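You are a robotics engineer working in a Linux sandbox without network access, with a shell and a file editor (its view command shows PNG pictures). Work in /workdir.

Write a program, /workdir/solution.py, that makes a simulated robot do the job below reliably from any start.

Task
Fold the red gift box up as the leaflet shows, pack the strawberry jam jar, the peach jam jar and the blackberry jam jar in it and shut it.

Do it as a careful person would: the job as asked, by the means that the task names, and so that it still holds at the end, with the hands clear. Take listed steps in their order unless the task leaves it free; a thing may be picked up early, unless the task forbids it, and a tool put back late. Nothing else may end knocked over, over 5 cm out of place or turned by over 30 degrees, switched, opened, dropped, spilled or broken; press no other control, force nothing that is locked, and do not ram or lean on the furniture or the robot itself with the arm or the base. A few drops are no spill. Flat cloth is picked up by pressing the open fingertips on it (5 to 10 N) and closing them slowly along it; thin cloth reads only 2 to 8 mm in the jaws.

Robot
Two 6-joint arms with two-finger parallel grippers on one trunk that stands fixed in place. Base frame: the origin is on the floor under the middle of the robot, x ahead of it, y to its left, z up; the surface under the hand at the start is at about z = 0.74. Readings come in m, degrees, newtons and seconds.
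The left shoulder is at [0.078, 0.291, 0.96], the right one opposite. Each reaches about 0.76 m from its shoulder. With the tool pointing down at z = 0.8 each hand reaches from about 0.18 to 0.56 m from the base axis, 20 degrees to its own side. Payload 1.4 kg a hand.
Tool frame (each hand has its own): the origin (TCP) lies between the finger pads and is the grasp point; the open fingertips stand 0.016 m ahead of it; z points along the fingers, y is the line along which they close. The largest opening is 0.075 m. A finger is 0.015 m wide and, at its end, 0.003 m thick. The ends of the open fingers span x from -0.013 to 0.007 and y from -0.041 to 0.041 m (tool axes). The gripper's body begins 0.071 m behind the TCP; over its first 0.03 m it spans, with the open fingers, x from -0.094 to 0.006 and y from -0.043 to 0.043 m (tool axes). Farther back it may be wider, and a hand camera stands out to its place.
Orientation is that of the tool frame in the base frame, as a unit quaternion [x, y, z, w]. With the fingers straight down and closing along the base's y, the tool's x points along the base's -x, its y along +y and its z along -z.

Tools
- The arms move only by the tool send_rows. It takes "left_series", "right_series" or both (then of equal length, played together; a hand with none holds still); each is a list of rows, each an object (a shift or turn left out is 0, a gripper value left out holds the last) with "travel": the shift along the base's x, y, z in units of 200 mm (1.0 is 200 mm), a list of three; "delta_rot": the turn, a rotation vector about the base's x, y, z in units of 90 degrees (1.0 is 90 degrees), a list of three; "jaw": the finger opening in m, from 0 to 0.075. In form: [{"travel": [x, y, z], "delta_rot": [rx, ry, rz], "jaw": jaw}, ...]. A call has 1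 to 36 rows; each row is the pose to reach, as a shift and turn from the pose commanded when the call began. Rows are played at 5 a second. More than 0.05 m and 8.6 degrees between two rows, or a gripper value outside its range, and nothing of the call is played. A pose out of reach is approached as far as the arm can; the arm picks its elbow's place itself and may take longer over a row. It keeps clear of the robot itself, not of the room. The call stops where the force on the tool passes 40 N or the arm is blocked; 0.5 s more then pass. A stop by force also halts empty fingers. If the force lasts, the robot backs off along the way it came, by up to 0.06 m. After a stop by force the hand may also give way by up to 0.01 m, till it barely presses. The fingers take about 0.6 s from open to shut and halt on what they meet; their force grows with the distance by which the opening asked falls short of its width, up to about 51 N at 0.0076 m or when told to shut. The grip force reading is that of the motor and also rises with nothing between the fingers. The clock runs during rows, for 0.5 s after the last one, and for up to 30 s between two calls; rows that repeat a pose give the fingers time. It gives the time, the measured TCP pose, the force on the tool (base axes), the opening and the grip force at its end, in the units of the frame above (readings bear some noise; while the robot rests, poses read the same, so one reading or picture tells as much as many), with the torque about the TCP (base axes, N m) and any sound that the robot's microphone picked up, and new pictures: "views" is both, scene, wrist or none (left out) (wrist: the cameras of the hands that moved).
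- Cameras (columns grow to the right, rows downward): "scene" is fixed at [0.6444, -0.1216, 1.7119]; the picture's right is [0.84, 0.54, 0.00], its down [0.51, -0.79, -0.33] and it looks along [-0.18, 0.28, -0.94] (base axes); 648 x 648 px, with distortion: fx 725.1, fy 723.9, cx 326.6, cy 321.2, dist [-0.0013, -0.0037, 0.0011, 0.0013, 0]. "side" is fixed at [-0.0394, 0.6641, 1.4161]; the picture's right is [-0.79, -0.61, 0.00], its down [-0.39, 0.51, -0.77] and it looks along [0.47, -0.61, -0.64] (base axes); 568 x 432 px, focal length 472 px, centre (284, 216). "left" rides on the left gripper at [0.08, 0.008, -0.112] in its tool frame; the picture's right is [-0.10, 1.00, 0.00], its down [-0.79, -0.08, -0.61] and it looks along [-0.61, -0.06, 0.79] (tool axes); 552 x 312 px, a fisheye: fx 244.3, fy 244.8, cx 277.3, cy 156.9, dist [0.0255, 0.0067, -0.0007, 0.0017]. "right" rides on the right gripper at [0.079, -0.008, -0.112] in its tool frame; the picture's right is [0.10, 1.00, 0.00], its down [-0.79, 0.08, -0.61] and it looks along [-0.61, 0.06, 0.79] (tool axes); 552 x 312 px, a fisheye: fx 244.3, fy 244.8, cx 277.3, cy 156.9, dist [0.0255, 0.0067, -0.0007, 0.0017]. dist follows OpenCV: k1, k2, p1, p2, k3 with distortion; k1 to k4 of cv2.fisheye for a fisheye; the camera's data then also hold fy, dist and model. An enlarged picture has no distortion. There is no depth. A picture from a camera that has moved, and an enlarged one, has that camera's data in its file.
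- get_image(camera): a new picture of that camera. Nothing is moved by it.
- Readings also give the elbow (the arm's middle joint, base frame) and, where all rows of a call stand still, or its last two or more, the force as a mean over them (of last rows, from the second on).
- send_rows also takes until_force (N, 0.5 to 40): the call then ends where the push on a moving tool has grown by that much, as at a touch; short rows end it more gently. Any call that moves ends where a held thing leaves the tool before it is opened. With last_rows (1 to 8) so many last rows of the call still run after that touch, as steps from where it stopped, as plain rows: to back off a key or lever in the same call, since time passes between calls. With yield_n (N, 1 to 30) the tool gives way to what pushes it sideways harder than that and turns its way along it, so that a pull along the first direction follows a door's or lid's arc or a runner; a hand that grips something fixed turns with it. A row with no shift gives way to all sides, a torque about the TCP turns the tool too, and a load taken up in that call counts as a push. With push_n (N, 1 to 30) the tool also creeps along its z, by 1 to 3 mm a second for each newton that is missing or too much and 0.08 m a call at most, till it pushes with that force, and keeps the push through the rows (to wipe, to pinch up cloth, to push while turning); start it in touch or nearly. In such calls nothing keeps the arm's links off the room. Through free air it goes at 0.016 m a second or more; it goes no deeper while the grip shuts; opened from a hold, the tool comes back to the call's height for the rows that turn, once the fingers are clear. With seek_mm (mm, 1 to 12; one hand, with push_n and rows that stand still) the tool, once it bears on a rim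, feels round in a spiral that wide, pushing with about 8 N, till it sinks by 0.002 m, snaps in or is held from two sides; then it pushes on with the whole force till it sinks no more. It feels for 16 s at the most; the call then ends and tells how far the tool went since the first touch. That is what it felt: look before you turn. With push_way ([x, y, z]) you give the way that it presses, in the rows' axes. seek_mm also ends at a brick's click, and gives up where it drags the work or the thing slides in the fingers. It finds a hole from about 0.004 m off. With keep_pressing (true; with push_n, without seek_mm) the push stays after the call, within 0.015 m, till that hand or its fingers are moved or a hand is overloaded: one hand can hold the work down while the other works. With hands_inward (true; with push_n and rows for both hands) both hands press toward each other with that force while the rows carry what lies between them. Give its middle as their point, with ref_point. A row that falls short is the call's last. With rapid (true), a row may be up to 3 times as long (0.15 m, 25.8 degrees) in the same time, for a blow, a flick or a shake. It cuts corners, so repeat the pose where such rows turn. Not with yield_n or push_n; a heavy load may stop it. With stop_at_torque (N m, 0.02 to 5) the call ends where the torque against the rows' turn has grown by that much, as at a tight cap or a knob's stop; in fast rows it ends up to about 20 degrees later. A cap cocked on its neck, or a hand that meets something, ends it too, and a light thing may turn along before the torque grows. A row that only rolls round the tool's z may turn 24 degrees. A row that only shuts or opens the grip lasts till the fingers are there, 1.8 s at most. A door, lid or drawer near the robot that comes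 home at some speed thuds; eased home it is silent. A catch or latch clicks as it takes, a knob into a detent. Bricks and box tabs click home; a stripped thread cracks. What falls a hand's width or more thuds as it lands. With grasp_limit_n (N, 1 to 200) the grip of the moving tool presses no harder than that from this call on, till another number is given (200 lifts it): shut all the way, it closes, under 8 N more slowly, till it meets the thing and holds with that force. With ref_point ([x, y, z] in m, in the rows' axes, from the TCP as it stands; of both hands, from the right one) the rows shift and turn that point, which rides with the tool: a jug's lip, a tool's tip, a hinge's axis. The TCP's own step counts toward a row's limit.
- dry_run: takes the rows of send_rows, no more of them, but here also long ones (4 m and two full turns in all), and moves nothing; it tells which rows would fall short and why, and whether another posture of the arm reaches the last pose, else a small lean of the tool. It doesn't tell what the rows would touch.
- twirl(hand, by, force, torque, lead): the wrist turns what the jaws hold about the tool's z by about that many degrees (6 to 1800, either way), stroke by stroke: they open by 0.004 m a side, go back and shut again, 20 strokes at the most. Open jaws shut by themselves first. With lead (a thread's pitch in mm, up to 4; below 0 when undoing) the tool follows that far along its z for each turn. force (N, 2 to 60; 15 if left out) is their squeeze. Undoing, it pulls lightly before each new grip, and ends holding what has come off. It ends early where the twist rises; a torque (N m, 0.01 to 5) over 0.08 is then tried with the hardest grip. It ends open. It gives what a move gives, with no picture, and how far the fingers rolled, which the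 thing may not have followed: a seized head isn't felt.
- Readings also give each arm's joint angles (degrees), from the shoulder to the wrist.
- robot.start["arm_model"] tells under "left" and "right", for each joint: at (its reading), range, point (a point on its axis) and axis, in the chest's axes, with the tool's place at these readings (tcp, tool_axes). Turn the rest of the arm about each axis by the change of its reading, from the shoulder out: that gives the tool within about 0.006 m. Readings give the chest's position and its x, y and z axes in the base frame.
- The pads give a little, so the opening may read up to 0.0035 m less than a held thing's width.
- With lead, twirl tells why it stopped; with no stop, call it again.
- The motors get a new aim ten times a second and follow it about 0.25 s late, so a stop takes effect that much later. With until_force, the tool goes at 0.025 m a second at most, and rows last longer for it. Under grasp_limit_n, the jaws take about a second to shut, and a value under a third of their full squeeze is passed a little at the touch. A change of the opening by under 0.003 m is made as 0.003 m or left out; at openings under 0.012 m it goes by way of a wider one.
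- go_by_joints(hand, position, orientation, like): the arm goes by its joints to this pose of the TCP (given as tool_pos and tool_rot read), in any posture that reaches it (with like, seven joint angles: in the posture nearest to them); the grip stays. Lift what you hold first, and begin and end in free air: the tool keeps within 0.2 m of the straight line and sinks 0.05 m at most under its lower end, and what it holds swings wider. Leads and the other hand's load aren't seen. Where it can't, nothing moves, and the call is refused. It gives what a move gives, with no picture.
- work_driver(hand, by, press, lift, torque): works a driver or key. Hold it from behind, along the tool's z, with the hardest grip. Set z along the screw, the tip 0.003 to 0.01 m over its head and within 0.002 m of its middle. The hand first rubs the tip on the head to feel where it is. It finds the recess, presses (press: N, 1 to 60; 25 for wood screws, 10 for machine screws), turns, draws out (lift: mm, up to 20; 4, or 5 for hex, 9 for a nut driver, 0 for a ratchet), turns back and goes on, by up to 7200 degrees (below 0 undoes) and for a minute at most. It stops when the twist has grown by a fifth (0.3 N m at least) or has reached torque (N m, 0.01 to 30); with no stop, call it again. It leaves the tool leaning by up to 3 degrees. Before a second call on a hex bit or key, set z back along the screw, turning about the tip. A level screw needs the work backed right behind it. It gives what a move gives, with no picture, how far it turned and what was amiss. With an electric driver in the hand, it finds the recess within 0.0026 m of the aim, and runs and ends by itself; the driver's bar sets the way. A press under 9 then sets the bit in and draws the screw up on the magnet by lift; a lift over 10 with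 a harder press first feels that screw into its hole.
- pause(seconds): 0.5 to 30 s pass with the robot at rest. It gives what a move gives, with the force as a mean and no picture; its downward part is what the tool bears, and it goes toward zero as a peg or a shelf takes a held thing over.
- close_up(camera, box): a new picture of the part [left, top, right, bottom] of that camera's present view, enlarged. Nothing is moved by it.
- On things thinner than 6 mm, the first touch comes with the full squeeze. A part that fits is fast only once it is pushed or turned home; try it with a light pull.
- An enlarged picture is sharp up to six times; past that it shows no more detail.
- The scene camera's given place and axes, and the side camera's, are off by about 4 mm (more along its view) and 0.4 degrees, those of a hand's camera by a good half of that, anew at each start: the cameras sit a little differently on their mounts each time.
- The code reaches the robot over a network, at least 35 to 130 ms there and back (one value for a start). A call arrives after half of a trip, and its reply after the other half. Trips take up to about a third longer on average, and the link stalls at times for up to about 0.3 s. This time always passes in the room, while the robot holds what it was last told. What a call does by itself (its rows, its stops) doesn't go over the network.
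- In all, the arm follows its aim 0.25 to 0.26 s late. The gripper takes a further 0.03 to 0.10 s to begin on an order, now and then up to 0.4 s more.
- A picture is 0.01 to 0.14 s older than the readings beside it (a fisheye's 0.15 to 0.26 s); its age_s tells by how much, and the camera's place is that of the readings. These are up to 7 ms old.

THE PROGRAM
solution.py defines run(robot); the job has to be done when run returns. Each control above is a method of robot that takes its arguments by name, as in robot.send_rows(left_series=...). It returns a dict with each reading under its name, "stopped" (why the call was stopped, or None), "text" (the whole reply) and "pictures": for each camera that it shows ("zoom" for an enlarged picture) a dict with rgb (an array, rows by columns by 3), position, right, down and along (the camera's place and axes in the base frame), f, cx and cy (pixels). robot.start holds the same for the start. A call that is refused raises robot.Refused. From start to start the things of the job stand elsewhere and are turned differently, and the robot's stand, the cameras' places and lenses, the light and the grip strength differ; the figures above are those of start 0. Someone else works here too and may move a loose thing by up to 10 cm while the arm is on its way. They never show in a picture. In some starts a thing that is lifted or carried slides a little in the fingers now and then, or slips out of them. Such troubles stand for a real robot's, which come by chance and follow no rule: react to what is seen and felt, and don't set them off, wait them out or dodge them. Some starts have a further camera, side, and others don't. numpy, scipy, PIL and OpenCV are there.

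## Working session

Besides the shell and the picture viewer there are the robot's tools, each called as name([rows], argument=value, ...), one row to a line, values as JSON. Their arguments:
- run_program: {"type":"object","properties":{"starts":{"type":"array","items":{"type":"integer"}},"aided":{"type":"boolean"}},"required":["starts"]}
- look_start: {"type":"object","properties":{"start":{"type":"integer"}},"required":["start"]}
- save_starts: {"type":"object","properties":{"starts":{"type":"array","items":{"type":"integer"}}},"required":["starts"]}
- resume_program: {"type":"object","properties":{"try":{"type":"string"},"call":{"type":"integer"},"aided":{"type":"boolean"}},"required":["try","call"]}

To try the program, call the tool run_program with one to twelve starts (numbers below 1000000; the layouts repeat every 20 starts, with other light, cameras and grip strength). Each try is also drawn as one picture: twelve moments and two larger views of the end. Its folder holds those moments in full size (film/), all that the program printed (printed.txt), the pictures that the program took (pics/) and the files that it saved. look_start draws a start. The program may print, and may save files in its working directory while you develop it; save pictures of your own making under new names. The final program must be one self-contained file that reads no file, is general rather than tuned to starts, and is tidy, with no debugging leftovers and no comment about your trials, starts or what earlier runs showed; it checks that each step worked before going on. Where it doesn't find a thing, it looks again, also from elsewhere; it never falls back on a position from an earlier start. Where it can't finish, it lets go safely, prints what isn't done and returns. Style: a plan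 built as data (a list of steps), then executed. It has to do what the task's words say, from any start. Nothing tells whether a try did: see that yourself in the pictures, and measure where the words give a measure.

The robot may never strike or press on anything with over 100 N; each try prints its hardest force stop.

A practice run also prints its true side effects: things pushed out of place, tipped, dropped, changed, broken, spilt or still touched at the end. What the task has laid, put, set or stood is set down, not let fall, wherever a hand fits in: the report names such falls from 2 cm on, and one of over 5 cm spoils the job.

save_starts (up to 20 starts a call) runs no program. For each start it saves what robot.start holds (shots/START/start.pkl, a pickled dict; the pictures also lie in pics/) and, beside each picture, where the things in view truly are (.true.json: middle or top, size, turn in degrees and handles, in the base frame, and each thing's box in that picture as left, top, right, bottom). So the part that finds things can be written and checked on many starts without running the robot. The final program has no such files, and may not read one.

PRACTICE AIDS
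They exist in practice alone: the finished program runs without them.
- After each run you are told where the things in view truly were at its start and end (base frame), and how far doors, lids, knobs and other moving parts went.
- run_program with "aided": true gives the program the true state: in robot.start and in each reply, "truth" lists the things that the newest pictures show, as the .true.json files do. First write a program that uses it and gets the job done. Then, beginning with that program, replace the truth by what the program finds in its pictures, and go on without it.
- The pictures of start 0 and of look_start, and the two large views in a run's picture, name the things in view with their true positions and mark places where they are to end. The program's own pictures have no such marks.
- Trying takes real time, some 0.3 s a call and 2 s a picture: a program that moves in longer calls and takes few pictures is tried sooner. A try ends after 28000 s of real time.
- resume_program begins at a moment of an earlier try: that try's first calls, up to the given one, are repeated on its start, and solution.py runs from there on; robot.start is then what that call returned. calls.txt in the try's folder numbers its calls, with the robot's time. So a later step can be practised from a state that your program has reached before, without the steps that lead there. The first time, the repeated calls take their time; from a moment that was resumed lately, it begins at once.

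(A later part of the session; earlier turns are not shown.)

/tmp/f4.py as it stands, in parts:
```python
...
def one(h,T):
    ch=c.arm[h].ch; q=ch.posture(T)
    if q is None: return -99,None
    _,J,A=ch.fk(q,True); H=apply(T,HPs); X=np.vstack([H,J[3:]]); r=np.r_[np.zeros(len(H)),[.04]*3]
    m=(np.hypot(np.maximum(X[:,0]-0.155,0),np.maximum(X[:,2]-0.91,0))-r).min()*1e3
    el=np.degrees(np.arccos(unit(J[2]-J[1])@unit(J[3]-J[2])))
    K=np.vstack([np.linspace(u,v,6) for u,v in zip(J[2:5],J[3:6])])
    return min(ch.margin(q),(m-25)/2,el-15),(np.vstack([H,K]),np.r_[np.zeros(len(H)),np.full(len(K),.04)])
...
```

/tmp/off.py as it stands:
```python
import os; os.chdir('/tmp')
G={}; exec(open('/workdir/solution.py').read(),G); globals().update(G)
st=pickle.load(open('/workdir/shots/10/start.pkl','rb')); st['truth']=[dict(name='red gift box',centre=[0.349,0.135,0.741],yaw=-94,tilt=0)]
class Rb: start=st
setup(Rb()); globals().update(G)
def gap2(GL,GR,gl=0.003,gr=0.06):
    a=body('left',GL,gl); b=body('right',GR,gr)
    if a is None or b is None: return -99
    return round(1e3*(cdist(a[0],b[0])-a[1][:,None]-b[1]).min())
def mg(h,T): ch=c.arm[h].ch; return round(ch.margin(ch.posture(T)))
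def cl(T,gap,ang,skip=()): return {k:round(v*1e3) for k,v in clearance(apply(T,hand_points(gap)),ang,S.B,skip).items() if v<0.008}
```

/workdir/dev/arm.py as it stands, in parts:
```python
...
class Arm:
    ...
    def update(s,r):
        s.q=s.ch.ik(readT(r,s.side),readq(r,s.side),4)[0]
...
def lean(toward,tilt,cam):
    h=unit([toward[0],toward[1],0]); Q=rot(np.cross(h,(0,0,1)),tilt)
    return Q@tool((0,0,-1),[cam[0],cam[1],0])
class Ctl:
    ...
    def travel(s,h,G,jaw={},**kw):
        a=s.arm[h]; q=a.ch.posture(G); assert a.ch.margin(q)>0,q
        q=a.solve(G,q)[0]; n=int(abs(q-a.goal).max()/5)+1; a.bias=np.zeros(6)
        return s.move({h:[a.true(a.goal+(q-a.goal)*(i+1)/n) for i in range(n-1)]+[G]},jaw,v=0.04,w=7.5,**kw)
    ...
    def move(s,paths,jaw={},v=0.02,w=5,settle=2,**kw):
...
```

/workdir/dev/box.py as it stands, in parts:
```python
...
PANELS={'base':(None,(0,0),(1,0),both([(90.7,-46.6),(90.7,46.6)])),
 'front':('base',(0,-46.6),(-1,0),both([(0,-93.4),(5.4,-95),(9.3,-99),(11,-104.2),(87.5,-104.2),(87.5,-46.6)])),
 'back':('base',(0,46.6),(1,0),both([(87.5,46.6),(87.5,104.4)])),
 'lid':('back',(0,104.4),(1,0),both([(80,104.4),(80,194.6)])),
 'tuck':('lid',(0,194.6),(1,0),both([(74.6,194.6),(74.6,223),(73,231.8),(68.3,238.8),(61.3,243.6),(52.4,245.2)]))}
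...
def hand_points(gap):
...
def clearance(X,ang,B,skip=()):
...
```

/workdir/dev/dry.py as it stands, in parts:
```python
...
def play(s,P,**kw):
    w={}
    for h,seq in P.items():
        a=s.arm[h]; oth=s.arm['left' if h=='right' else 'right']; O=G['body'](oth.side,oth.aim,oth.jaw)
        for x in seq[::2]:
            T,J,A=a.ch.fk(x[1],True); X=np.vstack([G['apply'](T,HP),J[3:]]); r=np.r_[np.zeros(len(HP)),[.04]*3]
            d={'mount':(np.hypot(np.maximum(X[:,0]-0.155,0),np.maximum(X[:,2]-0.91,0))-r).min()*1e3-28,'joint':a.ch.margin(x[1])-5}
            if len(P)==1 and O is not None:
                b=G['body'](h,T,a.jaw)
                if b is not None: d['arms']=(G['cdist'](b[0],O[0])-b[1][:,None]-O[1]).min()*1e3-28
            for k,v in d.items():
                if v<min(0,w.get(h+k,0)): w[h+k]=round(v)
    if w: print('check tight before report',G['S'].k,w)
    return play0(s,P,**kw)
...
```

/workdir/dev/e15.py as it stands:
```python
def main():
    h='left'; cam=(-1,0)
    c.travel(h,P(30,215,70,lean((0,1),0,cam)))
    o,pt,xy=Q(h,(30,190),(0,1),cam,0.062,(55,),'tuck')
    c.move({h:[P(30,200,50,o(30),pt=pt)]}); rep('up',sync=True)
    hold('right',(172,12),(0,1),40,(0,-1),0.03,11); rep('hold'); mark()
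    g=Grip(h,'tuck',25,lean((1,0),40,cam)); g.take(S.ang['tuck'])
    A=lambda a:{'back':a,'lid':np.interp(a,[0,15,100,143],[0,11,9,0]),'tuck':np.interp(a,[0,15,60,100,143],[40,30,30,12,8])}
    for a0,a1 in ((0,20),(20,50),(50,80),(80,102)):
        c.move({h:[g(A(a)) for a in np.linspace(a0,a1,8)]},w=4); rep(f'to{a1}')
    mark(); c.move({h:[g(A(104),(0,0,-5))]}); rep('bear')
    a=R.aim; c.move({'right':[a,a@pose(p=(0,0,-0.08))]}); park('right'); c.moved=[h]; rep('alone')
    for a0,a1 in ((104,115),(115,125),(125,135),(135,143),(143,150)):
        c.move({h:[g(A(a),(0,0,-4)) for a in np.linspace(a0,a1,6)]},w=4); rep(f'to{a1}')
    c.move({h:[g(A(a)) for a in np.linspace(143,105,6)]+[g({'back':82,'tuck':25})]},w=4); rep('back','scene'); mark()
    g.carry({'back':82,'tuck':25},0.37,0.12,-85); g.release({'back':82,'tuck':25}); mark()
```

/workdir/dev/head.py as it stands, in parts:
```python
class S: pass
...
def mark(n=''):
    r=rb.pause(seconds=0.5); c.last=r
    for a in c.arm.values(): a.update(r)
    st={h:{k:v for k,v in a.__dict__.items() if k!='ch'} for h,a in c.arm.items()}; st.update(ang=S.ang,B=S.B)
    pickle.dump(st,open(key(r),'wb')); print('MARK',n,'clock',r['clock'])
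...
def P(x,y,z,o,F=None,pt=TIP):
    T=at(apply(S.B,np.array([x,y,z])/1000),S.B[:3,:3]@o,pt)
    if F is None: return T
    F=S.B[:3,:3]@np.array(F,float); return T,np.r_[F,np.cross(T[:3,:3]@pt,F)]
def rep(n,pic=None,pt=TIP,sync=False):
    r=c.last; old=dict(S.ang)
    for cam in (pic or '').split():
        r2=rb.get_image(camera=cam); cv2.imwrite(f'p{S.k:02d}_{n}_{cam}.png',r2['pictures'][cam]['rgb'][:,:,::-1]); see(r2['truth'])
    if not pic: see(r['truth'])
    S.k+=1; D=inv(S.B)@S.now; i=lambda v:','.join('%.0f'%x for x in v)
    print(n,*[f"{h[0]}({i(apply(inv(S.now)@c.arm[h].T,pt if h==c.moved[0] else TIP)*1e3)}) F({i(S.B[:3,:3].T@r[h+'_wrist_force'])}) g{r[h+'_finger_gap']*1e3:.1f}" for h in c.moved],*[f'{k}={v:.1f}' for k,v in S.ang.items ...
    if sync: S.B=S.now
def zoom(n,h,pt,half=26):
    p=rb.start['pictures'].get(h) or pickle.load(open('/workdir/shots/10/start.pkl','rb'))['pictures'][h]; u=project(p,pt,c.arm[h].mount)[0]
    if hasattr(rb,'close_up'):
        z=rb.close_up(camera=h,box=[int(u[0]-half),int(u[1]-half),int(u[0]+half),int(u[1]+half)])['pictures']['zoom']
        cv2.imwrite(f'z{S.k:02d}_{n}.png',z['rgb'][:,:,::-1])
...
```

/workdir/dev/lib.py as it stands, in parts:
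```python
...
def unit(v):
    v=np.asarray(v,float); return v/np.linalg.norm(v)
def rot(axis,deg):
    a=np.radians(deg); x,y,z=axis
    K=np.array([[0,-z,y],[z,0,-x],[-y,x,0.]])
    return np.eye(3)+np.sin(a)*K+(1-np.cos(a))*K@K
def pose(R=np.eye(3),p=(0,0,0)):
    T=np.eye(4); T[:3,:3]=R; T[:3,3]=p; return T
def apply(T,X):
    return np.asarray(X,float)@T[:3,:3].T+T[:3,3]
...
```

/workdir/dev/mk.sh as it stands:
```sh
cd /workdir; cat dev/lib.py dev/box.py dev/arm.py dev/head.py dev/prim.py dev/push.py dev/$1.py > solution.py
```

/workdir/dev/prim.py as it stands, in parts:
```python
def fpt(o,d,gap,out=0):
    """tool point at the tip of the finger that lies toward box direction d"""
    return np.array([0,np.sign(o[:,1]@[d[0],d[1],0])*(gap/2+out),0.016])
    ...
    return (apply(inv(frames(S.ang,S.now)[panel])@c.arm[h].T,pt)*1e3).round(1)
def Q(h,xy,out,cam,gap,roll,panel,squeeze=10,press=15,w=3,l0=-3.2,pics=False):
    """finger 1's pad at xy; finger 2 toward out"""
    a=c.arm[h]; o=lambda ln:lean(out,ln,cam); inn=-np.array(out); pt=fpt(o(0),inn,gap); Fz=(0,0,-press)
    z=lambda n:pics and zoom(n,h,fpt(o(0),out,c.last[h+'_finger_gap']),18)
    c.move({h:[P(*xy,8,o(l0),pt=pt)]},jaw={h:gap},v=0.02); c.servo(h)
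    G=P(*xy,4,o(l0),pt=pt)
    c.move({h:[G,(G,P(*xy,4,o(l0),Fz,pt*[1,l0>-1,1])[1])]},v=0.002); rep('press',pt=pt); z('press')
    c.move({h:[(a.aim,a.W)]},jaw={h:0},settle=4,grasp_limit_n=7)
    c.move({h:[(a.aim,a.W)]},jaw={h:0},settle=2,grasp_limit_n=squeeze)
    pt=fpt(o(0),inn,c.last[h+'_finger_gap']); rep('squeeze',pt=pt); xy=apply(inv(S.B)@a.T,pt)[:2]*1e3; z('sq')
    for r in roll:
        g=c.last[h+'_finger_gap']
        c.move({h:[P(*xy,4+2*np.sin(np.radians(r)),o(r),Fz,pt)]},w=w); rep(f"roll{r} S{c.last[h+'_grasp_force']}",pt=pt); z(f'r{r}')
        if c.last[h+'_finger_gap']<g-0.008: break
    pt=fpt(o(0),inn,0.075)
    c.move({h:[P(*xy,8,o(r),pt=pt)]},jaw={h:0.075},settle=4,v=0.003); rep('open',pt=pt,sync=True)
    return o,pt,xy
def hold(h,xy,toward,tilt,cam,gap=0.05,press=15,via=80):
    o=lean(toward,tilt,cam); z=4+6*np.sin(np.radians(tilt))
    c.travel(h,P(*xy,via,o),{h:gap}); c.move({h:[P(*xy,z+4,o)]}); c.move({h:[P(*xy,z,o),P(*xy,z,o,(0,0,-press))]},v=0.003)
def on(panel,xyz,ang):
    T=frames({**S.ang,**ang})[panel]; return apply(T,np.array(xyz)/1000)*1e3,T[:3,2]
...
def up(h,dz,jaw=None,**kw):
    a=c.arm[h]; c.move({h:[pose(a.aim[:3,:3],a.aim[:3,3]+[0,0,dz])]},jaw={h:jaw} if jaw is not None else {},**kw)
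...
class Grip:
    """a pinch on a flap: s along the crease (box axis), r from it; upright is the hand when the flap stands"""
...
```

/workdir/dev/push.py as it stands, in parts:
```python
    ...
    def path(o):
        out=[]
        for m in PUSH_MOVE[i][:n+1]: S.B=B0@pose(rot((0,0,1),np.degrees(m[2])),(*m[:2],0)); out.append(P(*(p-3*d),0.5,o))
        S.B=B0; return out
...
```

```bash
cd /workdir; cat > /tmp/f5.py <<'E'
exec(open('/tmp/f4.py').read().split("A=lambda")[0])
TK=float(sys.argv[3])
A=lambda a:{'front':70,'back':a,'lid':np.interp(a,[0,15,100,143],[0,11,5,0]),'tuck':np.interp(a,[0,15,50,100,143],[40,30,25,TK,8])}
def score(v,show=False):
    y,yaw,s,psi,hx,hy,az,t,caz=v; S.B=pose(rot((0,0,1),yaw),(X0,y,.74)); g=Grip('left','tuck',s,lean((1,0),psi,(-1,0)))
    Lp=[one('left',T) for T in [P(s,220,4,lean((0,1),0,(-1,0))),P(s,205,20,lean((0,1),55,(-1,0))),g({'tuck':40})@pose(p=(0,0,-.03))]+[g(A(a)) for a in (80,102,143)]]
    d=lambda a:(np.cos(np.radians(a)),np.sin(np.radians(a)))
    H=P(hx,hy,8,lean(d(az),t,d(az+180+caz))); Rp=[one('right',T) for T in (H,H@pose(p=(0,0,-.08)))]
    m=[x[0] for x in Lp+Rp]
    if min(m)<-50: return -99
    m+=[((cdist(a[1][0],b[1][0])-a[1][1][:,None]-b[1][1]).min()*1e3-25)/2 for a,b in ((Lp[3],Rp[0]),(Lp[4],Rp[0]),(Lp[4],Rp[1]))]
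    Hp=apply(H,hand_points(0.04)[::3]); keep=('front','ear_fR','ear_bR','wingR','lid','back')
    k=clearance(Hp,A(102),S.B,[n for n in PANELS if n not in keep]); k.pop('table'); m+=[min(k.values())*1e3+8,(Hp[:,2].min()-.74)*1e3+15,(Hp[np.linalg.norm(Hp-H[:3,3],axis=1)>.06,2].min()-.74)*1e3-10]
    if show: print(v.round(2),np.round(m))
    return min(m)
lo=np.array([0.14,-45,-60,10,20,5,45,15,-90]); hi=np.array([0.26,0,40,45,85,30,200,42,90])
from scipy.optimize import differential_evolution
r=differential_evolution(lambda v:-score(v),list(zip(lo,hi)),popsize=5,maxiter=40,seed=int(sys.argv[1]),polish=False,tol=0); print(X0,TK,-r.fun); score(r.x,True)
E
export OMP_NUM_THREADS=1; (timeout 280 python3 /tmp/f5.py 1 0.39 -10 & timeout 280 python3 /tmp/f5.py 1 0.39 5; wait)
```

```text
0.39 5.0 8.870024839595306
[  0.16 -20.56   7.16  42.42  82.86   7.01  93.91  38.15 -85.96] [39. 33. 26. 47. 40. 12. 35. 51. 44. 18. 21.  9.  9. 13.]
0.39 -10.0 8.866055355796647
[  0.22 -18.22  16.58  40.74  84.35   6.47  78.56  37.99 -71.  ] [36. 35. 22. 50. 45. 18. 16. 41. 40. 18. 14.  9.  9. 21.]
```

```bash
cd /workdir; python3 - <<'E'
s=open('dev/e15.py').read()
s=s.replace("P(30,215,70","P(8,215,70").replace("Q(h,(30,190)","Q(h,(8,190)").replace("P(30,200,50","P(8,200,50")
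s=s.replace("hold('right',(172,12),(0,1),40,(0,-1),0.03,11)","hold('right',(80,7),(0,1),38,(-1,0),0.0,11)")
s=s.replace("Grip(h,'tuck',25,lean((1,0),40,cam))","Grip(h,'tuck',8,lean((1,0),42,cam))")
s=s.replace("[0,11,9,0]","[0,11,6,0]").replace("[0,15,60,100,143],[40,30,30,12,8]","[0,15,50,100,143],[40,30,25,5,8]")
open('dev/e16.py','w').write(s)
E
sed -i 's/o=lean(toward,tilt,cam); z=4+6\*np.sin(np.radians(tilt))/o=lean(toward,tilt,cam); z=4+6*abs(o[2,0])+3*abs(o[2,1])/' dev/prim.py
sh dev/mk.sh e16; python3 dev/dry.py 150.5
```

```text
dry ok, calls 33
check tight before report 19 {'leftmount': -2}
```

resume_program(try="042_start10", call=69, aided=true)

```text
start 10: the program ran to its end; ended at 255 s after 49 calls; force stops 0; side effects: none; picture: runs/044_start10/film.png
truly, at the start (base frame, m): red gift box middle [0.349, 0.135, 0.741], turned -94.0 degrees; strawberry jam jar middle [0.284, -0.252, 0.761], turned -77.0 degrees; red gift box inside top [0.353, 0.135, 0.743], turned -94.0 degrees; peach jam jar middle [0.357, -0.235, 0.761], turned -77.0 degrees; blackberry jam jar middle [0.43, -0.218, 0.761], turned -77.0 degrees; tasting jar tray middle [0.357, -0.235, 0.746], turned -77.0 degrees; red gift box front wall middle [0.274, 0.14, 0.741], turned to 0.0 degrees (shut 90.0, open 0.0); red gift box right front ear middle [0.268, 0.033, 0.741], turned to -0.0 degrees (shut 90.0, open 0.0); red gift box right outer wall middle [0.341, 0.015, 0.741], turned to -0.0 degrees (shut 90.0, open 0.0); red gift box right inner wall middle [0.336, -0.049, 0.741], turned to -0.0 degrees (shut 90.0, open 0.0); red gift box back wall middle [0.425, 0.13, 0.741], turned to -0.0 degrees (shut 90.0, open 0.0); red gift box right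 wall top middle [0.338, -0.017, 0.741], turned to -0.0 degrees (shut 90.0, open 0.0); red gift box right back ear middle [0.415, 0.022, 0.741], turned to 0.0 degrees (shut 90.0, open 0.0); red gift box left front ear middle [0.283, 0.247, 0.741], turned to -0.0 degrees (shut 90.0, open 0.0); red gift box left outer wall middle [0.358, 0.255, 0.741], turned to -0.0 degrees (shut 90.0, open 0.0); red gift box left back ear middle [0.43, 0.237, 0.741], turned to 0.0 degrees (shut 90.0, open 0.0)
truly, at the end (base frame, m): red gift box middle [0.386, 0.121, 0.741], turned -84.0 degrees; strawberry jam jar middle [0.284, -0.252, 0.761], turned -77.0 degrees; red gift box inside top [0.39, 0.121, 0.743], turned -84.0 degrees; peach jam jar middle [0.357, -0.235, 0.761], turned -77.0 degrees; blackberry jam jar middle [0.43, -0.218, 0.761], turned -77.0 degrees; red gift box tuck flap middle [0.452, 0.128, 0.912], turned to 19.4 degrees (shut 90.0, open 0.0); red gift box lid middle [0.45, 0.128, 0.843], turned to 1.4 degrees (shut 90.0, open 0.0); red gift box left lid wing middle [0.438, 0.227, 0.843], turned to 0.5 degrees (shut 90.0, open 0.0); red gift box right lid wing middle [0.461, 0.028, 0.843], turned to 0.8 degrees (shut 90.0, open 0.0); red gift box back wall middle [0.438, 0.126, 0.77], turned to 79.5 degrees (shut 90.0, open 0.0); red gift box left back ear middle [0.426, 0.233, 0.768], turned to -1.3 degrees (shut 90.0, open 0.0); red gift box front wall middle [0.326, 0.114, 0.767], turned to 62.0 degrees (shut 90.0, open 0.0); red gift box left front ear middle [0.315, 0.221, 0.766], turned to -1.1 degrees (shut 90.0, open 0.0); red gift box right back ear middle [0.45, 0.02, 0.768], turned to -1.3 degrees (shut 90.0, open 0.0); red gift box left outer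 wall middle [0.373, 0.24, 0.742], turned to 0.0 degrees (shut 90.0, open 0.0); red gift box right front ear middle [0.339, 0.007, 0.766], turned to -1.1 degrees (shut 90.0, open 0.0)
truly, parts that move: red gift box front wall turns from 90 (shut) to 0 (open) degrees: 0 at the start, 0 to 75.8 on the way, 62 at the end; red gift box right front ear turns from 90 (shut) to 0 (open) degrees: -0 at the start, -1.2 to -0 on the way, -1.1 at the end; red gift box right outer wall turns from 90 (shut) to 0 (open) degrees: -0 at the start, -0 to 0.6 on the way, 0.4 at the end; red gift box right inner wall turns from 90 (shut) to 0 (open) degrees: -0 at the start, -0 to -0 on the way, -0 at the end; red gift box back wall turns from 90 (shut) to 0 (open) degrees: -0 at the start, -0.1 to 140 on the way, 79.5 at the end; red gift box right wall top turns from 90 (shut) to 0 (open) degrees: -0 at the start, -0 to -0 on the way, 0 at the end; red gift box right back ear turns from 90 (shut) to 0 (open) degrees: 0 at the start, -7.3 to 1 on the way, -1.3 at the end; red gift box left front ear turns from 90 (shut) to 0 (open) degrees: -0 at the start, -1.2 to -0 on the way, -1.1 at the end
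press l(7,193,4) F(-3,-2,17) g61.4 wingL=0.5 wingR=0.8 box -0,0,0,2,0 
squeeze l(7,194,4) F(-0,1,17) g50.2 box 0,4,0,2,0 
roll55 S8.5 l(7,193,4) F(-1,-0,15) g48.2 tuck=56.4 box 0,4,0,2,0 
open l(5,195,10) F(5,-0,-3) g74.9 tuck=24.6 box 0,4,0,2,0 
up l(8,235,74) F(-1,-2,-3) g74.9 box 0,0,0,2,0 
hold r(75,5,0) F(-0,2,11) g0.0 front=70.0 box 0,0,0,1,0 
MARK  clock 191.5
straddle l(16,223,13) F(-0,2,-0) g19.8 box 0,0,0,1,0 
lifted l(18,221,19) F(1,7,-3) g11.6 back=1.1 lid=1.0 box 0,0,0,1,0 
pinch l(17,217,24) F(0,4,-3) g2.3 back=0.6 lid=1.6 tuck=37.0 box 1,0,0,1,0 
to20 l(18,193,91) F(2,5,-2) g2.3 back=19.0 lid=10.6 tuck=30.4 box 1,0,0,2,0 
to50 l(18,134,151) F(4,3,-2) g2.3 back=47.9 lid=10.2 tuck=25.6 box 1,0,0,2,0 
to80 l(18,61,177) F(4,3,0) g2.3 back=75.9 lid=8.6 tuck=16.6 box 1,0,0,2,0 
to102 l(17,1,173) F(2,3,-0) g2.3 back=98.7 lid=6.3 tuck=9.1 box 0,-1,0,2,0 
MARK  clock 219.9
bear l(17,-5,172) F(1,1,6) g2.3 back=100.8 box 0,-1,1,1,0 
alone l(17,-6,171) F(-1,2,7) g2.3 front=61.9 back=101.2 box 0,-1,1,1,0 
to115 l(17,-38,158) F(-3,2,3) g2.3 back=112.5 tuck=6.8 box 0,-1,0,1,0 
to125 l(16,-64,140) F(-3,2,4) g2.3 back=123.6 tuck=5.0 box 1,-1,0,1,0 
to135 l(17,-88,119) F(-2,2,2) g2.3 back=134.3 tuck=2.6 ear_bR=-0.1 outerR=0.0 box 1,0,0,1,0 
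to143 l(17,-99,102) F(-0,2,4) g2.3 back=137.4 lid=10.7 ear_bL=-3.3 ear_bR=-3.3 box 0,-1,0,1,0 
to150 l(17,-110,86) F(-1,4,4) g2.3 back=140.0 lid=14.7 ear_bR=-7.3 box 0,0,0,3,1 
back l(16,49,178) F(-1,-2,-4) g2.3 back=83.2 lid=1.9 tuck=21.3 ear_bL=-1.3 ear_bR=-1.3 box 4,8,0,2,0 
MARK  clock 245.4
carried l(17,42,179) F(-1,-1,1) g2.3 back=85.6 tuck=19.4 box 3,19,-0,2,1 
released l(-14,29,213) F(0,-0,-3) g20.5 back=79.5 lid=1.4 box 0,16,1,1,0 
MARK  clock 255.2
```

```bash
cd /workdir
grep pause runs/044_start10/calls.txt | tail -2
cat > /tmp/f6.py <<'E'
exec(open('/tmp/off.py').read())
S.B=pose(rot((0,0,1),-84),(.386,.121,.74)); S.ang.update(front=62,back=79.5,tuck=20)
for h,e in (('left',-1),('right',1)):
  for y0 in (-30,-20,-10,0):
    for psi in (0,10,20,30):
        out=[]
        for r in (0,45,55):
            o=rot((0,-e,0),r)@lean((0,1),psi,(0,-1)); g=0.064 if r==0 else 0.05
            T=P(e*152,y0,5,o,pt=fpt(o,(-e,0),g)); out.append((mg(h,T),cl(T,g,S.ang,('innerL','topL','outerL','innerR','topR','outerR'))))
            out[-1][1].pop('table',0)
        print(h,y0,psi,out)
E
python3 /tmp/f6.py
```

```text
112 245.4 s pause
118 255.2 s pause
left -30 0 [(53, {'wingL': 2}), (32, {'back': 1, 'lid': -1, 'ear_bL': -1, 'wingL': -1}), (20, {'back': -1, 'lid': 1, 'ear_bL': -1, 'wingL': -1})]
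left -30 10 [(42, {}), (44, {'back': 2, 'lid': 7, 'ear_bL': 5, 'wingL': 6}), (32, {'front': 6, 'back': -1, 'lid': 7, 'ear_fL': 7, 'ear_bL': 4})]
left -30 20 [(30, {}), (40, {'front': 1, 'ear_fL': 1}), (33, {'front': -1, 'ear_fL': -1})]
left -30 30 [(20, {}), (36, {'front': 2, 'ear_fL': -1}), (28, {'front': -1, 'ear_fL': -1})]
left -20 0 [(56, {'wingL': 5}), (31, {'back': 0, 'lid': 0, 'ear_bL': -1, 'wingL': 1}), (19, {'back': 0, 'lid': 7, 'ear_bL': -1, 'wingL': -1})]
left -20 10 [(44, {'wingL': 2}), (44, {'back': 0, 'lid': -1, 'ear_bL': 0, 'wingL': -1}), (32, {'back': -1, 'lid': -1, 'ear_bL': 1, 'wingL': -1})]
left -20 20 [(33, {}), (40, {}), (33, {'front': 4, 'back': 6, 'ear_fL': 4})]
left -20 30 [(22, {}), (36, {'front': 0, 'ear_fL': -1}), (28, {'front': 0, 'ear_fL': -1})]
left -10 0 [(57, {'wingL': 4}), (30, {'back': -1, 'lid': 1, 'tuck': 4, 'ear_bL': -1, 'wingL': 0}), (18, {'back': -1, 'lid': -1, 'ear_bL': -1, 'wingL': -1})]
left -10 10 [(47, {'wingL': 1}), (43, {'back': -1, 'lid': -1, 'ear_bL': -1, 'wingL': -1}), (31, {'back': -1, 'lid': -1, 'ear_bL': -1, 'wingL': -1})]
left -10 20 [(35, {'wingL': 7}), (40, {'back': -1, 'lid': 3, 'wingL': 2}), (32, {'back': -1, 'lid': 1, 'wingL': 7})]
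left -10 30 [(24, {}), (36, {'front': 5, 'ear_fL': 6}), (28, {'front': -1, 'ear_fL': 2})]
left 0 0 [(56, {'wingL': 3}), (29, {'back': 1, 'lid': -1, 'tuck': -1, 'ear_bL': -1, 'wingL': -1}), (17, {'back': -1, 'lid': -1, 'tuck': -1, 'ear_bL': -1, 'wingL': 0})]
left 0 10 [(49, {'wingL': 0}), (43, {'back': -1, 'lid': 1, 'ear_bL': -1, 'wingL': 1}), (31, {'back': 0, 'lid': 2, 'ear_bL': -1, 'wingL': -1})]
left 0 20 [(38, {'wingL': 0}), (40, {'back': -1, 'lid': -1, 'ear_bL': 4, 'wingL': -1}), (32, {'back': -1, 'lid': -1, 'ear_bL': 3, 'wingL': -1})]
left 0 30 [(27, {}), (36, {'back': 7, 'lid': 7}), (28, {'front': 7, 'back': 4, 'lid': 8})]
right -30 0 [(44, {'wingR': 2}), (-99, {'back': 1, 'lid': -1, 'ear_bR': -1, 'wingR': -1}), (-99, {'back': -1, 'lid': 1, 'ear_bR': -1, 'wingR': -1})]
right -30 10 [(58, {}), (-5, {'back': 2, 'lid': 7, 'ear_bR': 5, 'wingR': 6}), (-99, {'front': 6, 'back': -1, 'lid': 7, 'ear_fR': 7, 'ear_bR': 4})]
right -30 20 [(63, {}), (13, {'front': 1, 'ear_fR': 1}), (-10, {'front': -1, 'ear_fR': -1})]
right -30 30 [(52, {}), (29, {'front': 2, 'ear_fR': -1}), (11, {'front': -1, 'ear_fR': -1})]
right -20 0 [(42, {'wingR': 5}), (-99, {'back': 0, 'lid': 0, 'ear_bR': -1, 'wingR': 1}), (-99, {'back': 0, 'lid': 7, 'ear_bR': -1, 'wingR': -1})]
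right -20 10 [(57, {'wingR': 2}), (-10, {'back': 0, 'lid': -1, 'ear_bR': 0, 'wingR': -1}), (-99, {'back': -1, 'lid': -1, 'ear_bR': 1, 'wingR': -1})]
right -20 20 [(65, {}), (12, {}), (-16, {'front': 4, 'back': 6, 'ear_fR': 4})]
right -20 30 [(54, {}), (29, {'front': 0, 'ear_fR': -1}), (10, {'front': 0, 'ear_fR': -1})]
right -10 0 [(40, {'wingR': 4}), (-99, {'back': -1, 'lid': 1, 'tuck': 5, 'ear_bR': -1, 'wingR': -1}), (-99, {'back': -1, 'lid': -1, 'ear_bR': -1, 'wingR': -1})]
right -10 10 [(56, {'wingR': 1}), (-99, {'back': -1, 'lid': -1, 'ear_bR': -1, 'wingR': -1}), (-99, {'back': -1, 'lid': -1, 'ear_bR': -1, 'wingR': -1})]
right -10 20 [(68, {'wingR': 7}), (11, {'back': -1, 'lid': 3, 'wingR': 2}), (-99, {'back': -1, 'lid': 1, 'wingR': 7})]
right -10 30 [(56, {}), (29, {'front': 5, 'ear_fR': 6}), (10, {'front': -1, 'ear_fR': 2})]
right 0 0 [(39, {'wingR': 3}), (-99, {'back': 1, 'lid': -1, 'tuck': -1, 'ear_bR': -1, 'wingR': 0}), (-99, {'back': -1, 'lid': -1, 'tuck': -1, 'ear_bR': -1, 'wingR': 0})]
right 0 10 [(54, {'wingR': 0}), (-99, {'back': -1, 'lid': 1, 'ear_bR': -1, 'wingR': 1}), (-99, {'back': 0, 'lid': 2, 'ear_bR': -1, 'wingR': -1})]
right 0 20 [(70, {'wingR': 0}), (9, {'back': -1, 'lid': -1, 'ear_bR': 4, 'wingR': -1}), (-99, {'back': -1, 'lid': -1, 'ear_bR': 3, 'wingR': -1})]
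right 0 30 [(59, {}), (29, {'back': 7, 'lid': 7}), (9, {'front': 7, 'back': 4, 'lid': 8})]
```

View /workdir/runs/044_start10/film.png

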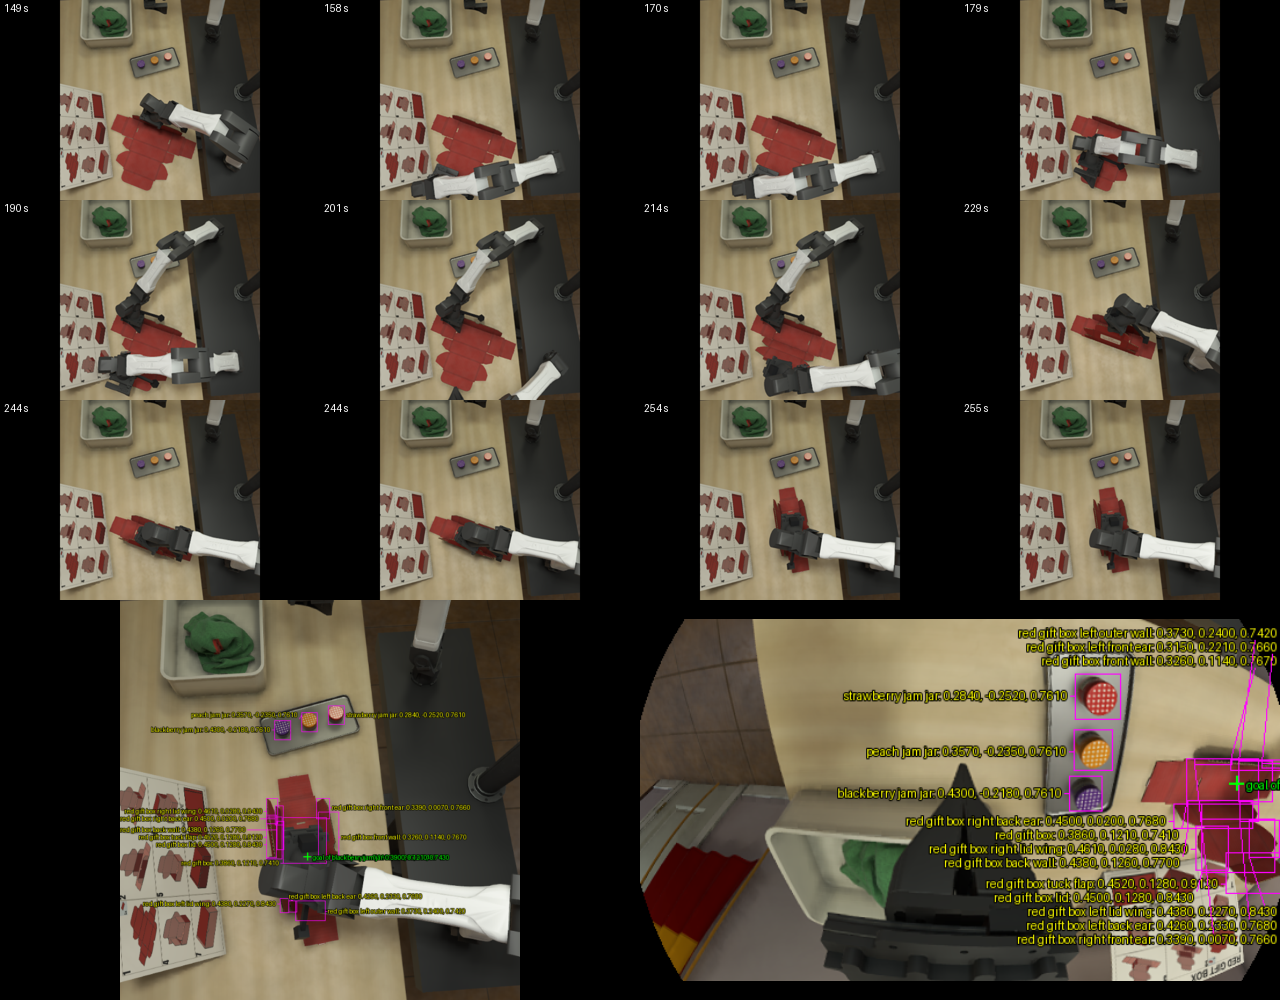

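```bash
cd /workdir; python3 - <<'E'
s=open('dev/prim.py').read()
s=s.replace("def Q(h,xy,out,cam,gap,roll,panel,squeeze=10,press=15,w=3,l0=-3.2,pics=False):","def Q(h,xy,out,cam,gap,roll,panel,squeeze=10,press=15,w=3,l0=-3.2,pics=False,psi=0):")
s=s.replace("a=c.arm[h]; o=lambda ln:lean(out,ln,cam); inn=-np.array(out); pt=fpt(o(0),inn,gap); Fz=(0,0,-press)",
 "a=c.arm[h]; o=lambda ln:rot(np.cross((*out,0),(0,0,1)),ln)@lean(-np.array(cam),psi,cam); inn=-np.array(out); Fz=(0,0,-press)\n    fpt=lambda o,d,gap:np.array([0.006*(psi>0),np.sign(o[:,1]@[d[0],d[1],0])*gap/2,0.016]); pt=fpt(o(0),inn,gap)")
s=s.replace("    z=lambda n:pics and zoom(n,h,fpt(o(0),out,c.last[h+'_finger_gap']),18)\n","    z=lambda n:0\n    c.travel(h,P(*xy,70,o(l0),pt=pt),{h:gap},grasp_limit_n=200)\n")
open('dev/prim.py','w').write(s)
E
cat >> dev/prim.py <<'E'
SIDE={-1:'L',1:'R'}
def ear_path(e,f,angles,wall,o,gap,rho=33,r=30):
    """e: side, f: -1 front / +1 back"""
    n='ear_'+'fb'[f>0]+SIDE[e]; out=[]; A=[]
    for a in angles:
        ang={n:a,('front','back')[f>0]:wall}; p,nn=on(n,(e*(87.4+rho),f*(46.6+r),1.5),ang)
        out.append(P(*(p-nn*(3 if a>0 else 12)),o,pt=fpt(o,(0,f),gap))); A.append(ang)
    return out,A
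E
cat > dev/e17.py <<'E'
def main():
    h='left'; up(h,0.04)
    for e in (-1,1):
        o,pt,xy=Q(h,(e*151,-5),(e,0),(0,-1),0.072,(30,52),'inner'+SIDE[e],psi=27)
        c.move({h:[P(e*165,-25,90,o(30),pt=pt)]}); rep('up','scene',sync=True)
        c.move({h:[P(e*150,-90,160,o(0),pt=pt)]})
    mark()
E
sh dev/mk.sh e17; python3 dev/dry.py 255.2
cat > /tmp/f7.py <<'E'
exec(open('/tmp/off.py').read())
S.B=pose(rot((0,0,1),-84),(.386,.121,.74)); S.ang.update(front=76,back=79.5,tuck=20,innerL=24,innerR=24)
for h,e in (('left',-1),('right',1)):
  for f in (1,-1):
    for ln,az in ((45,0),(50,0),(55,0),(50,20),(50,-20)):
        d=(-e*np.cos(np.radians(az)),np.sin(np.radians(az)))
        o=lean(d,ln,-np.array(d)); path,A=ear_path(e,f,(0,30,60,90,120,150),79,o,0.042)
        print(h,f,ln,az,min(mg(h,T) for T in path),[cl(T,0.042,{**S.ang,**a}) for T,a in zip(path,A)])
E
python3 /tmp/f7.py | sed "s/'//g"
```

```text
dry ok, calls 21

left 1 45 0 27 [{ear_bL: 7, wingL: -1}, {ear_bL: -1, wingL: 3}, {ear_bL: -1}, {ear_bL: -1}, {ear_bL: -1}, {lid: 6, ear_bL: -1, wingL: 0}]
left 1 50 0 23 [{ear_bL: 7, wingL: -1}, {ear_bL: -1, wingL: 3}, {ear_bL: -1}, {ear_bL: -1}, {ear_bL: -1}, {lid: 6, ear_bL: -1, wingL: 1}]
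left 1 55 0 19 [{ear_bL: 7, wingL: -1}, {ear_bL: -1, wingL: 6}, {ear_bL: -1}, {ear_bL: -1}, {ear_bL: -1}, {lid: 8, ear_bL: -1, wingL: 0}]
left 1 50 20 31 [{ear_bL: 5, wingL: -1}, {ear_bL: -1}, {ear_bL: -1}, {ear_bL: -1}, {ear_bL: -1}, {ear_bL: -1}]
left 1 50 -20 -5 [{ear_bL: 6, wingL: -1}, {ear_bL: -1, wingL: 0}, {ear_bL: -1, wingL: 2}, {ear_bL: -1, wingL: 2}, {ear_bL: -1, wingL: -1}, {back: -1, lid: -1, tuck: 7, ear_bL: -1, wingL: -1}]
left -1 45 0 26 [{ear_fL: 7}, {ear_fL: -1}, {ear_fL: -1}, {ear_fL: -1}, {ear_fL: -1}, {ear_fL: -1}]
left -1 50 0 21 [{ear_fL: 7}, {ear_fL: -1}, {ear_fL: -1}, {ear_fL: -1}, {ear_fL: -1}, {ear_fL: -1}]
left -1 55 0 16 [{ear_fL: 7}, {ear_fL: -1}, {ear_fL: -1}, {ear_fL: -1}, {ear_fL: -1}, {ear_fL: -1}]
left -1 50 20 23 [{ear_fL: 6}, {ear_fL: -1}, {ear_fL: -1}, {ear_fL: -1}, {ear_fL: -1}, {front: -1, ear_fL: -1}]
left -1 50 -20 -3 [{ear_fL: 5}, {ear_fL: -1}, {ear_fL: -1, wingL: 8}, {ear_fL: -1, wingL: -1}, {ear_fL: -1, wingL: -1}, {ear_fL: -1, wingL: 6}]
right 1 45 0 47 [{ear_bR: 7, wingR: -1}, {ear_bR: -1, wingR: 3}, {ear_bR: -1}, {ear_bR: -1}, {ear_bR: -1}, {lid: 6, ear_bR: -1, wingR: 0}]
right 1 50 0 42 [{ear_bR: 7, wingR: -1}, {ear_bR: -1, wingR: 3}, {ear_bR: -1}, {ear_bR: -1}, {ear_bR: -1}, {lid: 6, ear_bR: -1, wingR: 1}]
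right 1 55 0 37 [{ear_bR: 7, wingR: -1}, {ear_bR: -1, wingR: 6}, {ear_bR: -1}, {ear_bR: -1}, {ear_bR: -1}, {lid: 8, ear_bR: -1, wingR: 0}]
right 1 50 20 55 [{ear_bR: 5, wingR: -1}, {ear_bR: -1}, {ear_bR: -1}, {ear_bR: -1}, {ear_bR: -1}, {ear_bR: -1}]
right 1 50 -20 26 [{ear_bR: 6, wingR: -1}, {ear_bR: -1, wingR: 0}, {ear_bR: -1, wingR: 2}, {ear_bR: -1, wingR: 2}, {ear_bR: -1, wingR: -1}, {back: -1, lid: -1, tuck: 7, ear_bR: -1, wingR: -1}]
right -1 45 0 48 [{ear_fR: 7}, {ear_fR: -1}, {ear_fR: -1}, {ear_fR: -1}, {ear_fR: -1}, {ear_fR: -1}]
right -1 50 0 44 [{ear_fR: 7}, {ear_fR: -1}, {ear_fR: -1}, {ear_fR: -1}, {ear_fR: -1}, {ear_fR: -1}]
right -1 55 0 39 [{ear_fR: 7}, {ear_fR: -1}, {ear_fR: -1}, {ear_fR: -1}, {ear_fR: -1}, {ear_fR: -1}]
right -1 50 20 41 [{ear_fR: 6}, {ear_fR: -1}, {ear_fR: -1}, {ear_fR: -1}, {ear_fR: -1}, {front: -1, ear_fR: -1}]
right -1 50 -20 34 [{ear_fR: 5}, {ear_fR: -1}, {ear_fR: -1, wingR: 8}, {ear_fR: -1, wingR: -1}, {ear_fR: -1, wingR: -1}, {ear_fR: -1, wingR: 6}]
```

resume_program(try="044_start10", call=118, aided=true)

```text
start 10: the program ran to its end; ended at 292 s after 17 calls; force stops 0; side effects: none; picture: runs/045_start10/film.png
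truly, at the start (base frame, m): red gift box middle [0.349, 0.135, 0.741], turned -94.0 degrees; strawberry jam jar middle [0.284, -0.252, 0.761], turned -77.0 degrees; red gift box inside top [0.353, 0.135, 0.743], turned -94.0 degrees; peach jam jar middle [0.357, -0.235, 0.761], turned -77.0 degrees; blackberry jam jar middle [0.43, -0.218, 0.761], turned -77.0 degrees; tasting jar tray middle [0.357, -0.235, 0.746], turned -77.0 degrees; red gift box front wall middle [0.274, 0.14, 0.741], turned to 0.0 degrees (shut 90.0, open 0.0); red gift box right front ear middle [0.268, 0.033, 0.741], turned to -0.0 degrees (shut 90.0, open 0.0); red gift box right outer wall middle [0.341, 0.015, 0.741], turned to -0.0 degrees (shut 90.0, open 0.0); red gift box right inner wall middle [0.336, -0.049, 0.741], turned to -0.0 degrees (shut 90.0, open 0.0); red gift box back wall middle [0.425, 0.13, 0.741], turned to -0.0 degrees (shut 90.0, open 0.0); red gift box right wall top middle [0.338, -0.017, 0.741], turned to -0.0 degrees (shut 90.0, open 0.0); red gift box right back ear middle [0.415, 0.022, 0.741], turned to 0.0 degrees (shut 90.0, open 0.0); red gift box left front ear middle [0.283, 0.247, 0.741], turned to -0.0 degrees (shut 90.0, open 0.0); red gift box left outer wall middle [0.358, 0.255, 0.741], turned to -0.0 degrees (shut 90.0, open 0.0); red gift box left back ear middle [0.43, 0.237, 0.741], turned to 0.0 degrees (shut 90.0, open 0.0)
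truly, at the end (base frame, m): red gift box middle [0.38, 0.131, 0.741], turned -82.0 degrees; strawberry jam jar middle [0.284, -0.252, 0.761], turned -77.0 degrees; red gift box inside top [0.384, 0.132, 0.743], turned -82.0 degrees; peach jam jar middle [0.357, -0.235, 0.761], turned -77.0 degrees; blackberry jam jar middle [0.43, -0.218, 0.761], turned -77.0 degrees; red gift box left front ear middle [0.306, 0.23, 0.766], turned to -1.1 degrees (shut 90.0, open 0.0); red gift box left inner wall middle [0.356, 0.311, 0.752], turned to 19.5 degrees (shut 90.0, open 0.0); red gift box left wall top middle [0.36, 0.282, 0.742], turned to 0.9 degrees (shut 90.0, open 0.0); red gift box left lid wing middle [0.438, 0.24, 0.841], turned to 0.5 degrees (shut 90.0, open 0.0); red gift box left outer wall middle [0.364, 0.25, 0.742], turned to 0.6 degrees (shut 90.0, open 0.0); red gift box left back ear middle [0.419, 0.245, 0.768], turned to -1.3 degrees (shut 90.0, open 0.0); red gift box front wall middle [0.32, 0.123, 0.767], turned to 62.0 degrees (shut 90.0, open 0.0); red gift box tuck flap middle [0.461, 0.142, 0.91], turned to 19.3 degrees (shut 90.0, open 0.0); red gift box lid middle [0.452, 0.141, 0.841], turned to 0.9 degrees (shut 90.0, open 0.0); red gift box back wall middle [0.434, 0.138, 0.77], turned to 74.8 degrees (shut 90.0, open 0.0); tasting jar tray middle [0.357, -0.235, 0.746], turned -77.0 degrees
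truly, parts that move: red gift box front wall turns from 90 (shut) to 0 (open) degrees: 0 at the start, 0 to 75.8 on the way, 62 at the end; red gift box right front ear turns from 90 (shut) to 0 (open) degrees: -0 at the start, -1.2 to -0 on the way, -1.1 at the end; red gift box right outer wall turns from 90 (shut) to 0 (open) degrees: -0 at the start, -0 to 0.6 on the way, 0.4 at the end; red gift box right inner wall turns from 90 (shut) to 0 (open) degrees: -0 at the start, -0 to -0 on the way, -0 at the end; red gift box back wall turns from 90 (shut) to 0 (open) degrees: -0 at the start, -0.1 to 140 on the way, 74.8 at the end; red gift box right wall top turns from 90 (shut) to 0 (open) degrees: -0 at the start, -0 to -0 on the way, 0 at the end; red gift box right back ear turns from 90 (shut) to 0 (open) degrees: 0 at the start, -7.3 to 1 on the way, -1.3 at the end; red gift box left front ear turns from 90 (shut) to 0 (open) degrees: -0 at the start, -1.2 to -0 on the way, -1.1 at the end
press l(-153,-5,4) F(1,-2,18) g71.6 box -0,-0,0,1,0 
squeeze l(-155,-5,4) F(-1,-2,19) g59.1 back=78.8 topL=-0.6 innerL=0.6 box -5,1,0,2,0 
roll30 S7.5 l(-154,-6,4) F(-2,-2,16) g56.4 topL=0.9 innerL=31.7 box -5,1,0,2,0 
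roll52 S9.9 l(-154,-6,4) F(-3,-2,15) g54.5 topL=0.4 innerL=53.5 box -5,1,0,2,0 
open l(-155,-5,7) F(3,1,-2) g74.9 outerL=0.5 topL=4.6 innerL=22.6 box -5,1,1,4,3 
up l(-192,-13,110) F(2,3,-1) g74.9 back=74.8 topL=0.9 innerL=19.5 box -6,-5,1,1,0 
ODD None ["row 7 (row 7: the arm would meet the robot's body; short by 0.015 m and 5.0 degrees)"]
ABORT
```

```bash
cd /workdir; cat > dev/e17.py <<'E'
def ears(h,e):
    for f,ln,az in ((1,55,25),(-1,48,5)):
        d=np.array([-e*np.cos(np.radians(az)),np.sin(np.radians(az))]); o=lean(d,ln,-d); w=('front','back')[f>0]
        p0,_=ear_path(e,f,(0,),S.ang[w],o,0.042,rho=34); path,A=ear_path(e,f,np.arange(10,146,15),80,o,0.042,rho=32)
        far=p0[0]@pose(p=(0,0,-0.05))
        c.travel(h,far,{h:0.042},grasp_limit_n=200); c.move({h:p0}); rep('behind')
        c.move({h:path[:3]},v=0.008); rep('a40'); c.move({h:path[3:6]},v=0.008); rep('a85'); c.move({h:path[6:]},v=0.008); rep('a145')
        c.move({h:[P(e*120,0,35,o)]}); c.move({h:[P(e*165,0,75,o)]}); rep('out','scene',sync=True)
def main():
    h='left'; up(h,0.04)
    for e in (-1,1):
        o,pt,xy=Q(h,(e*151,-5),(e,0),(0,-1),0.072,(52,),'inner'+SIDE[e],psi=27)
        c.move({h:[P(e*165,-5,40,o(45),pt=pt),P(e*165,-10,90,o(20),pt=pt)]}); rep('up','scene',sync=True)
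        c.move({h:[P(e*150,-10,130,o(0),pt=pt)]})
    c.move({h:[P(-150,-10,130,o(0),pt=pt),P(-200,-10,130,lean((1,0),30,(-1,0)))]}); mark()
    d=unit([-0.4,1]); hold('right',(55,0),d,35,-d,0.042,11,via=100); rep('hold'); mark()
    ears(h,-1); mark()
E
sh dev/mk.sh e17; sed -i "s/'mount':(np.hypot(np.maximum(X\[:,0\]-0.155,0),np.maximum(X\[:,2\]-0.91,0))-r).min()\*1e3-28,/&'shoulder':np.hypot(np.linalg.norm(X[:len(HP),:2]-a.ch.pt[0][:2],axis=1),np.maximum(X[:len(HP),2]-1.05,0)).min()*1e3-100,/" dev/dry.py; python3 dev/dry.py 255.2
```

```text
dry ok, calls 37
```

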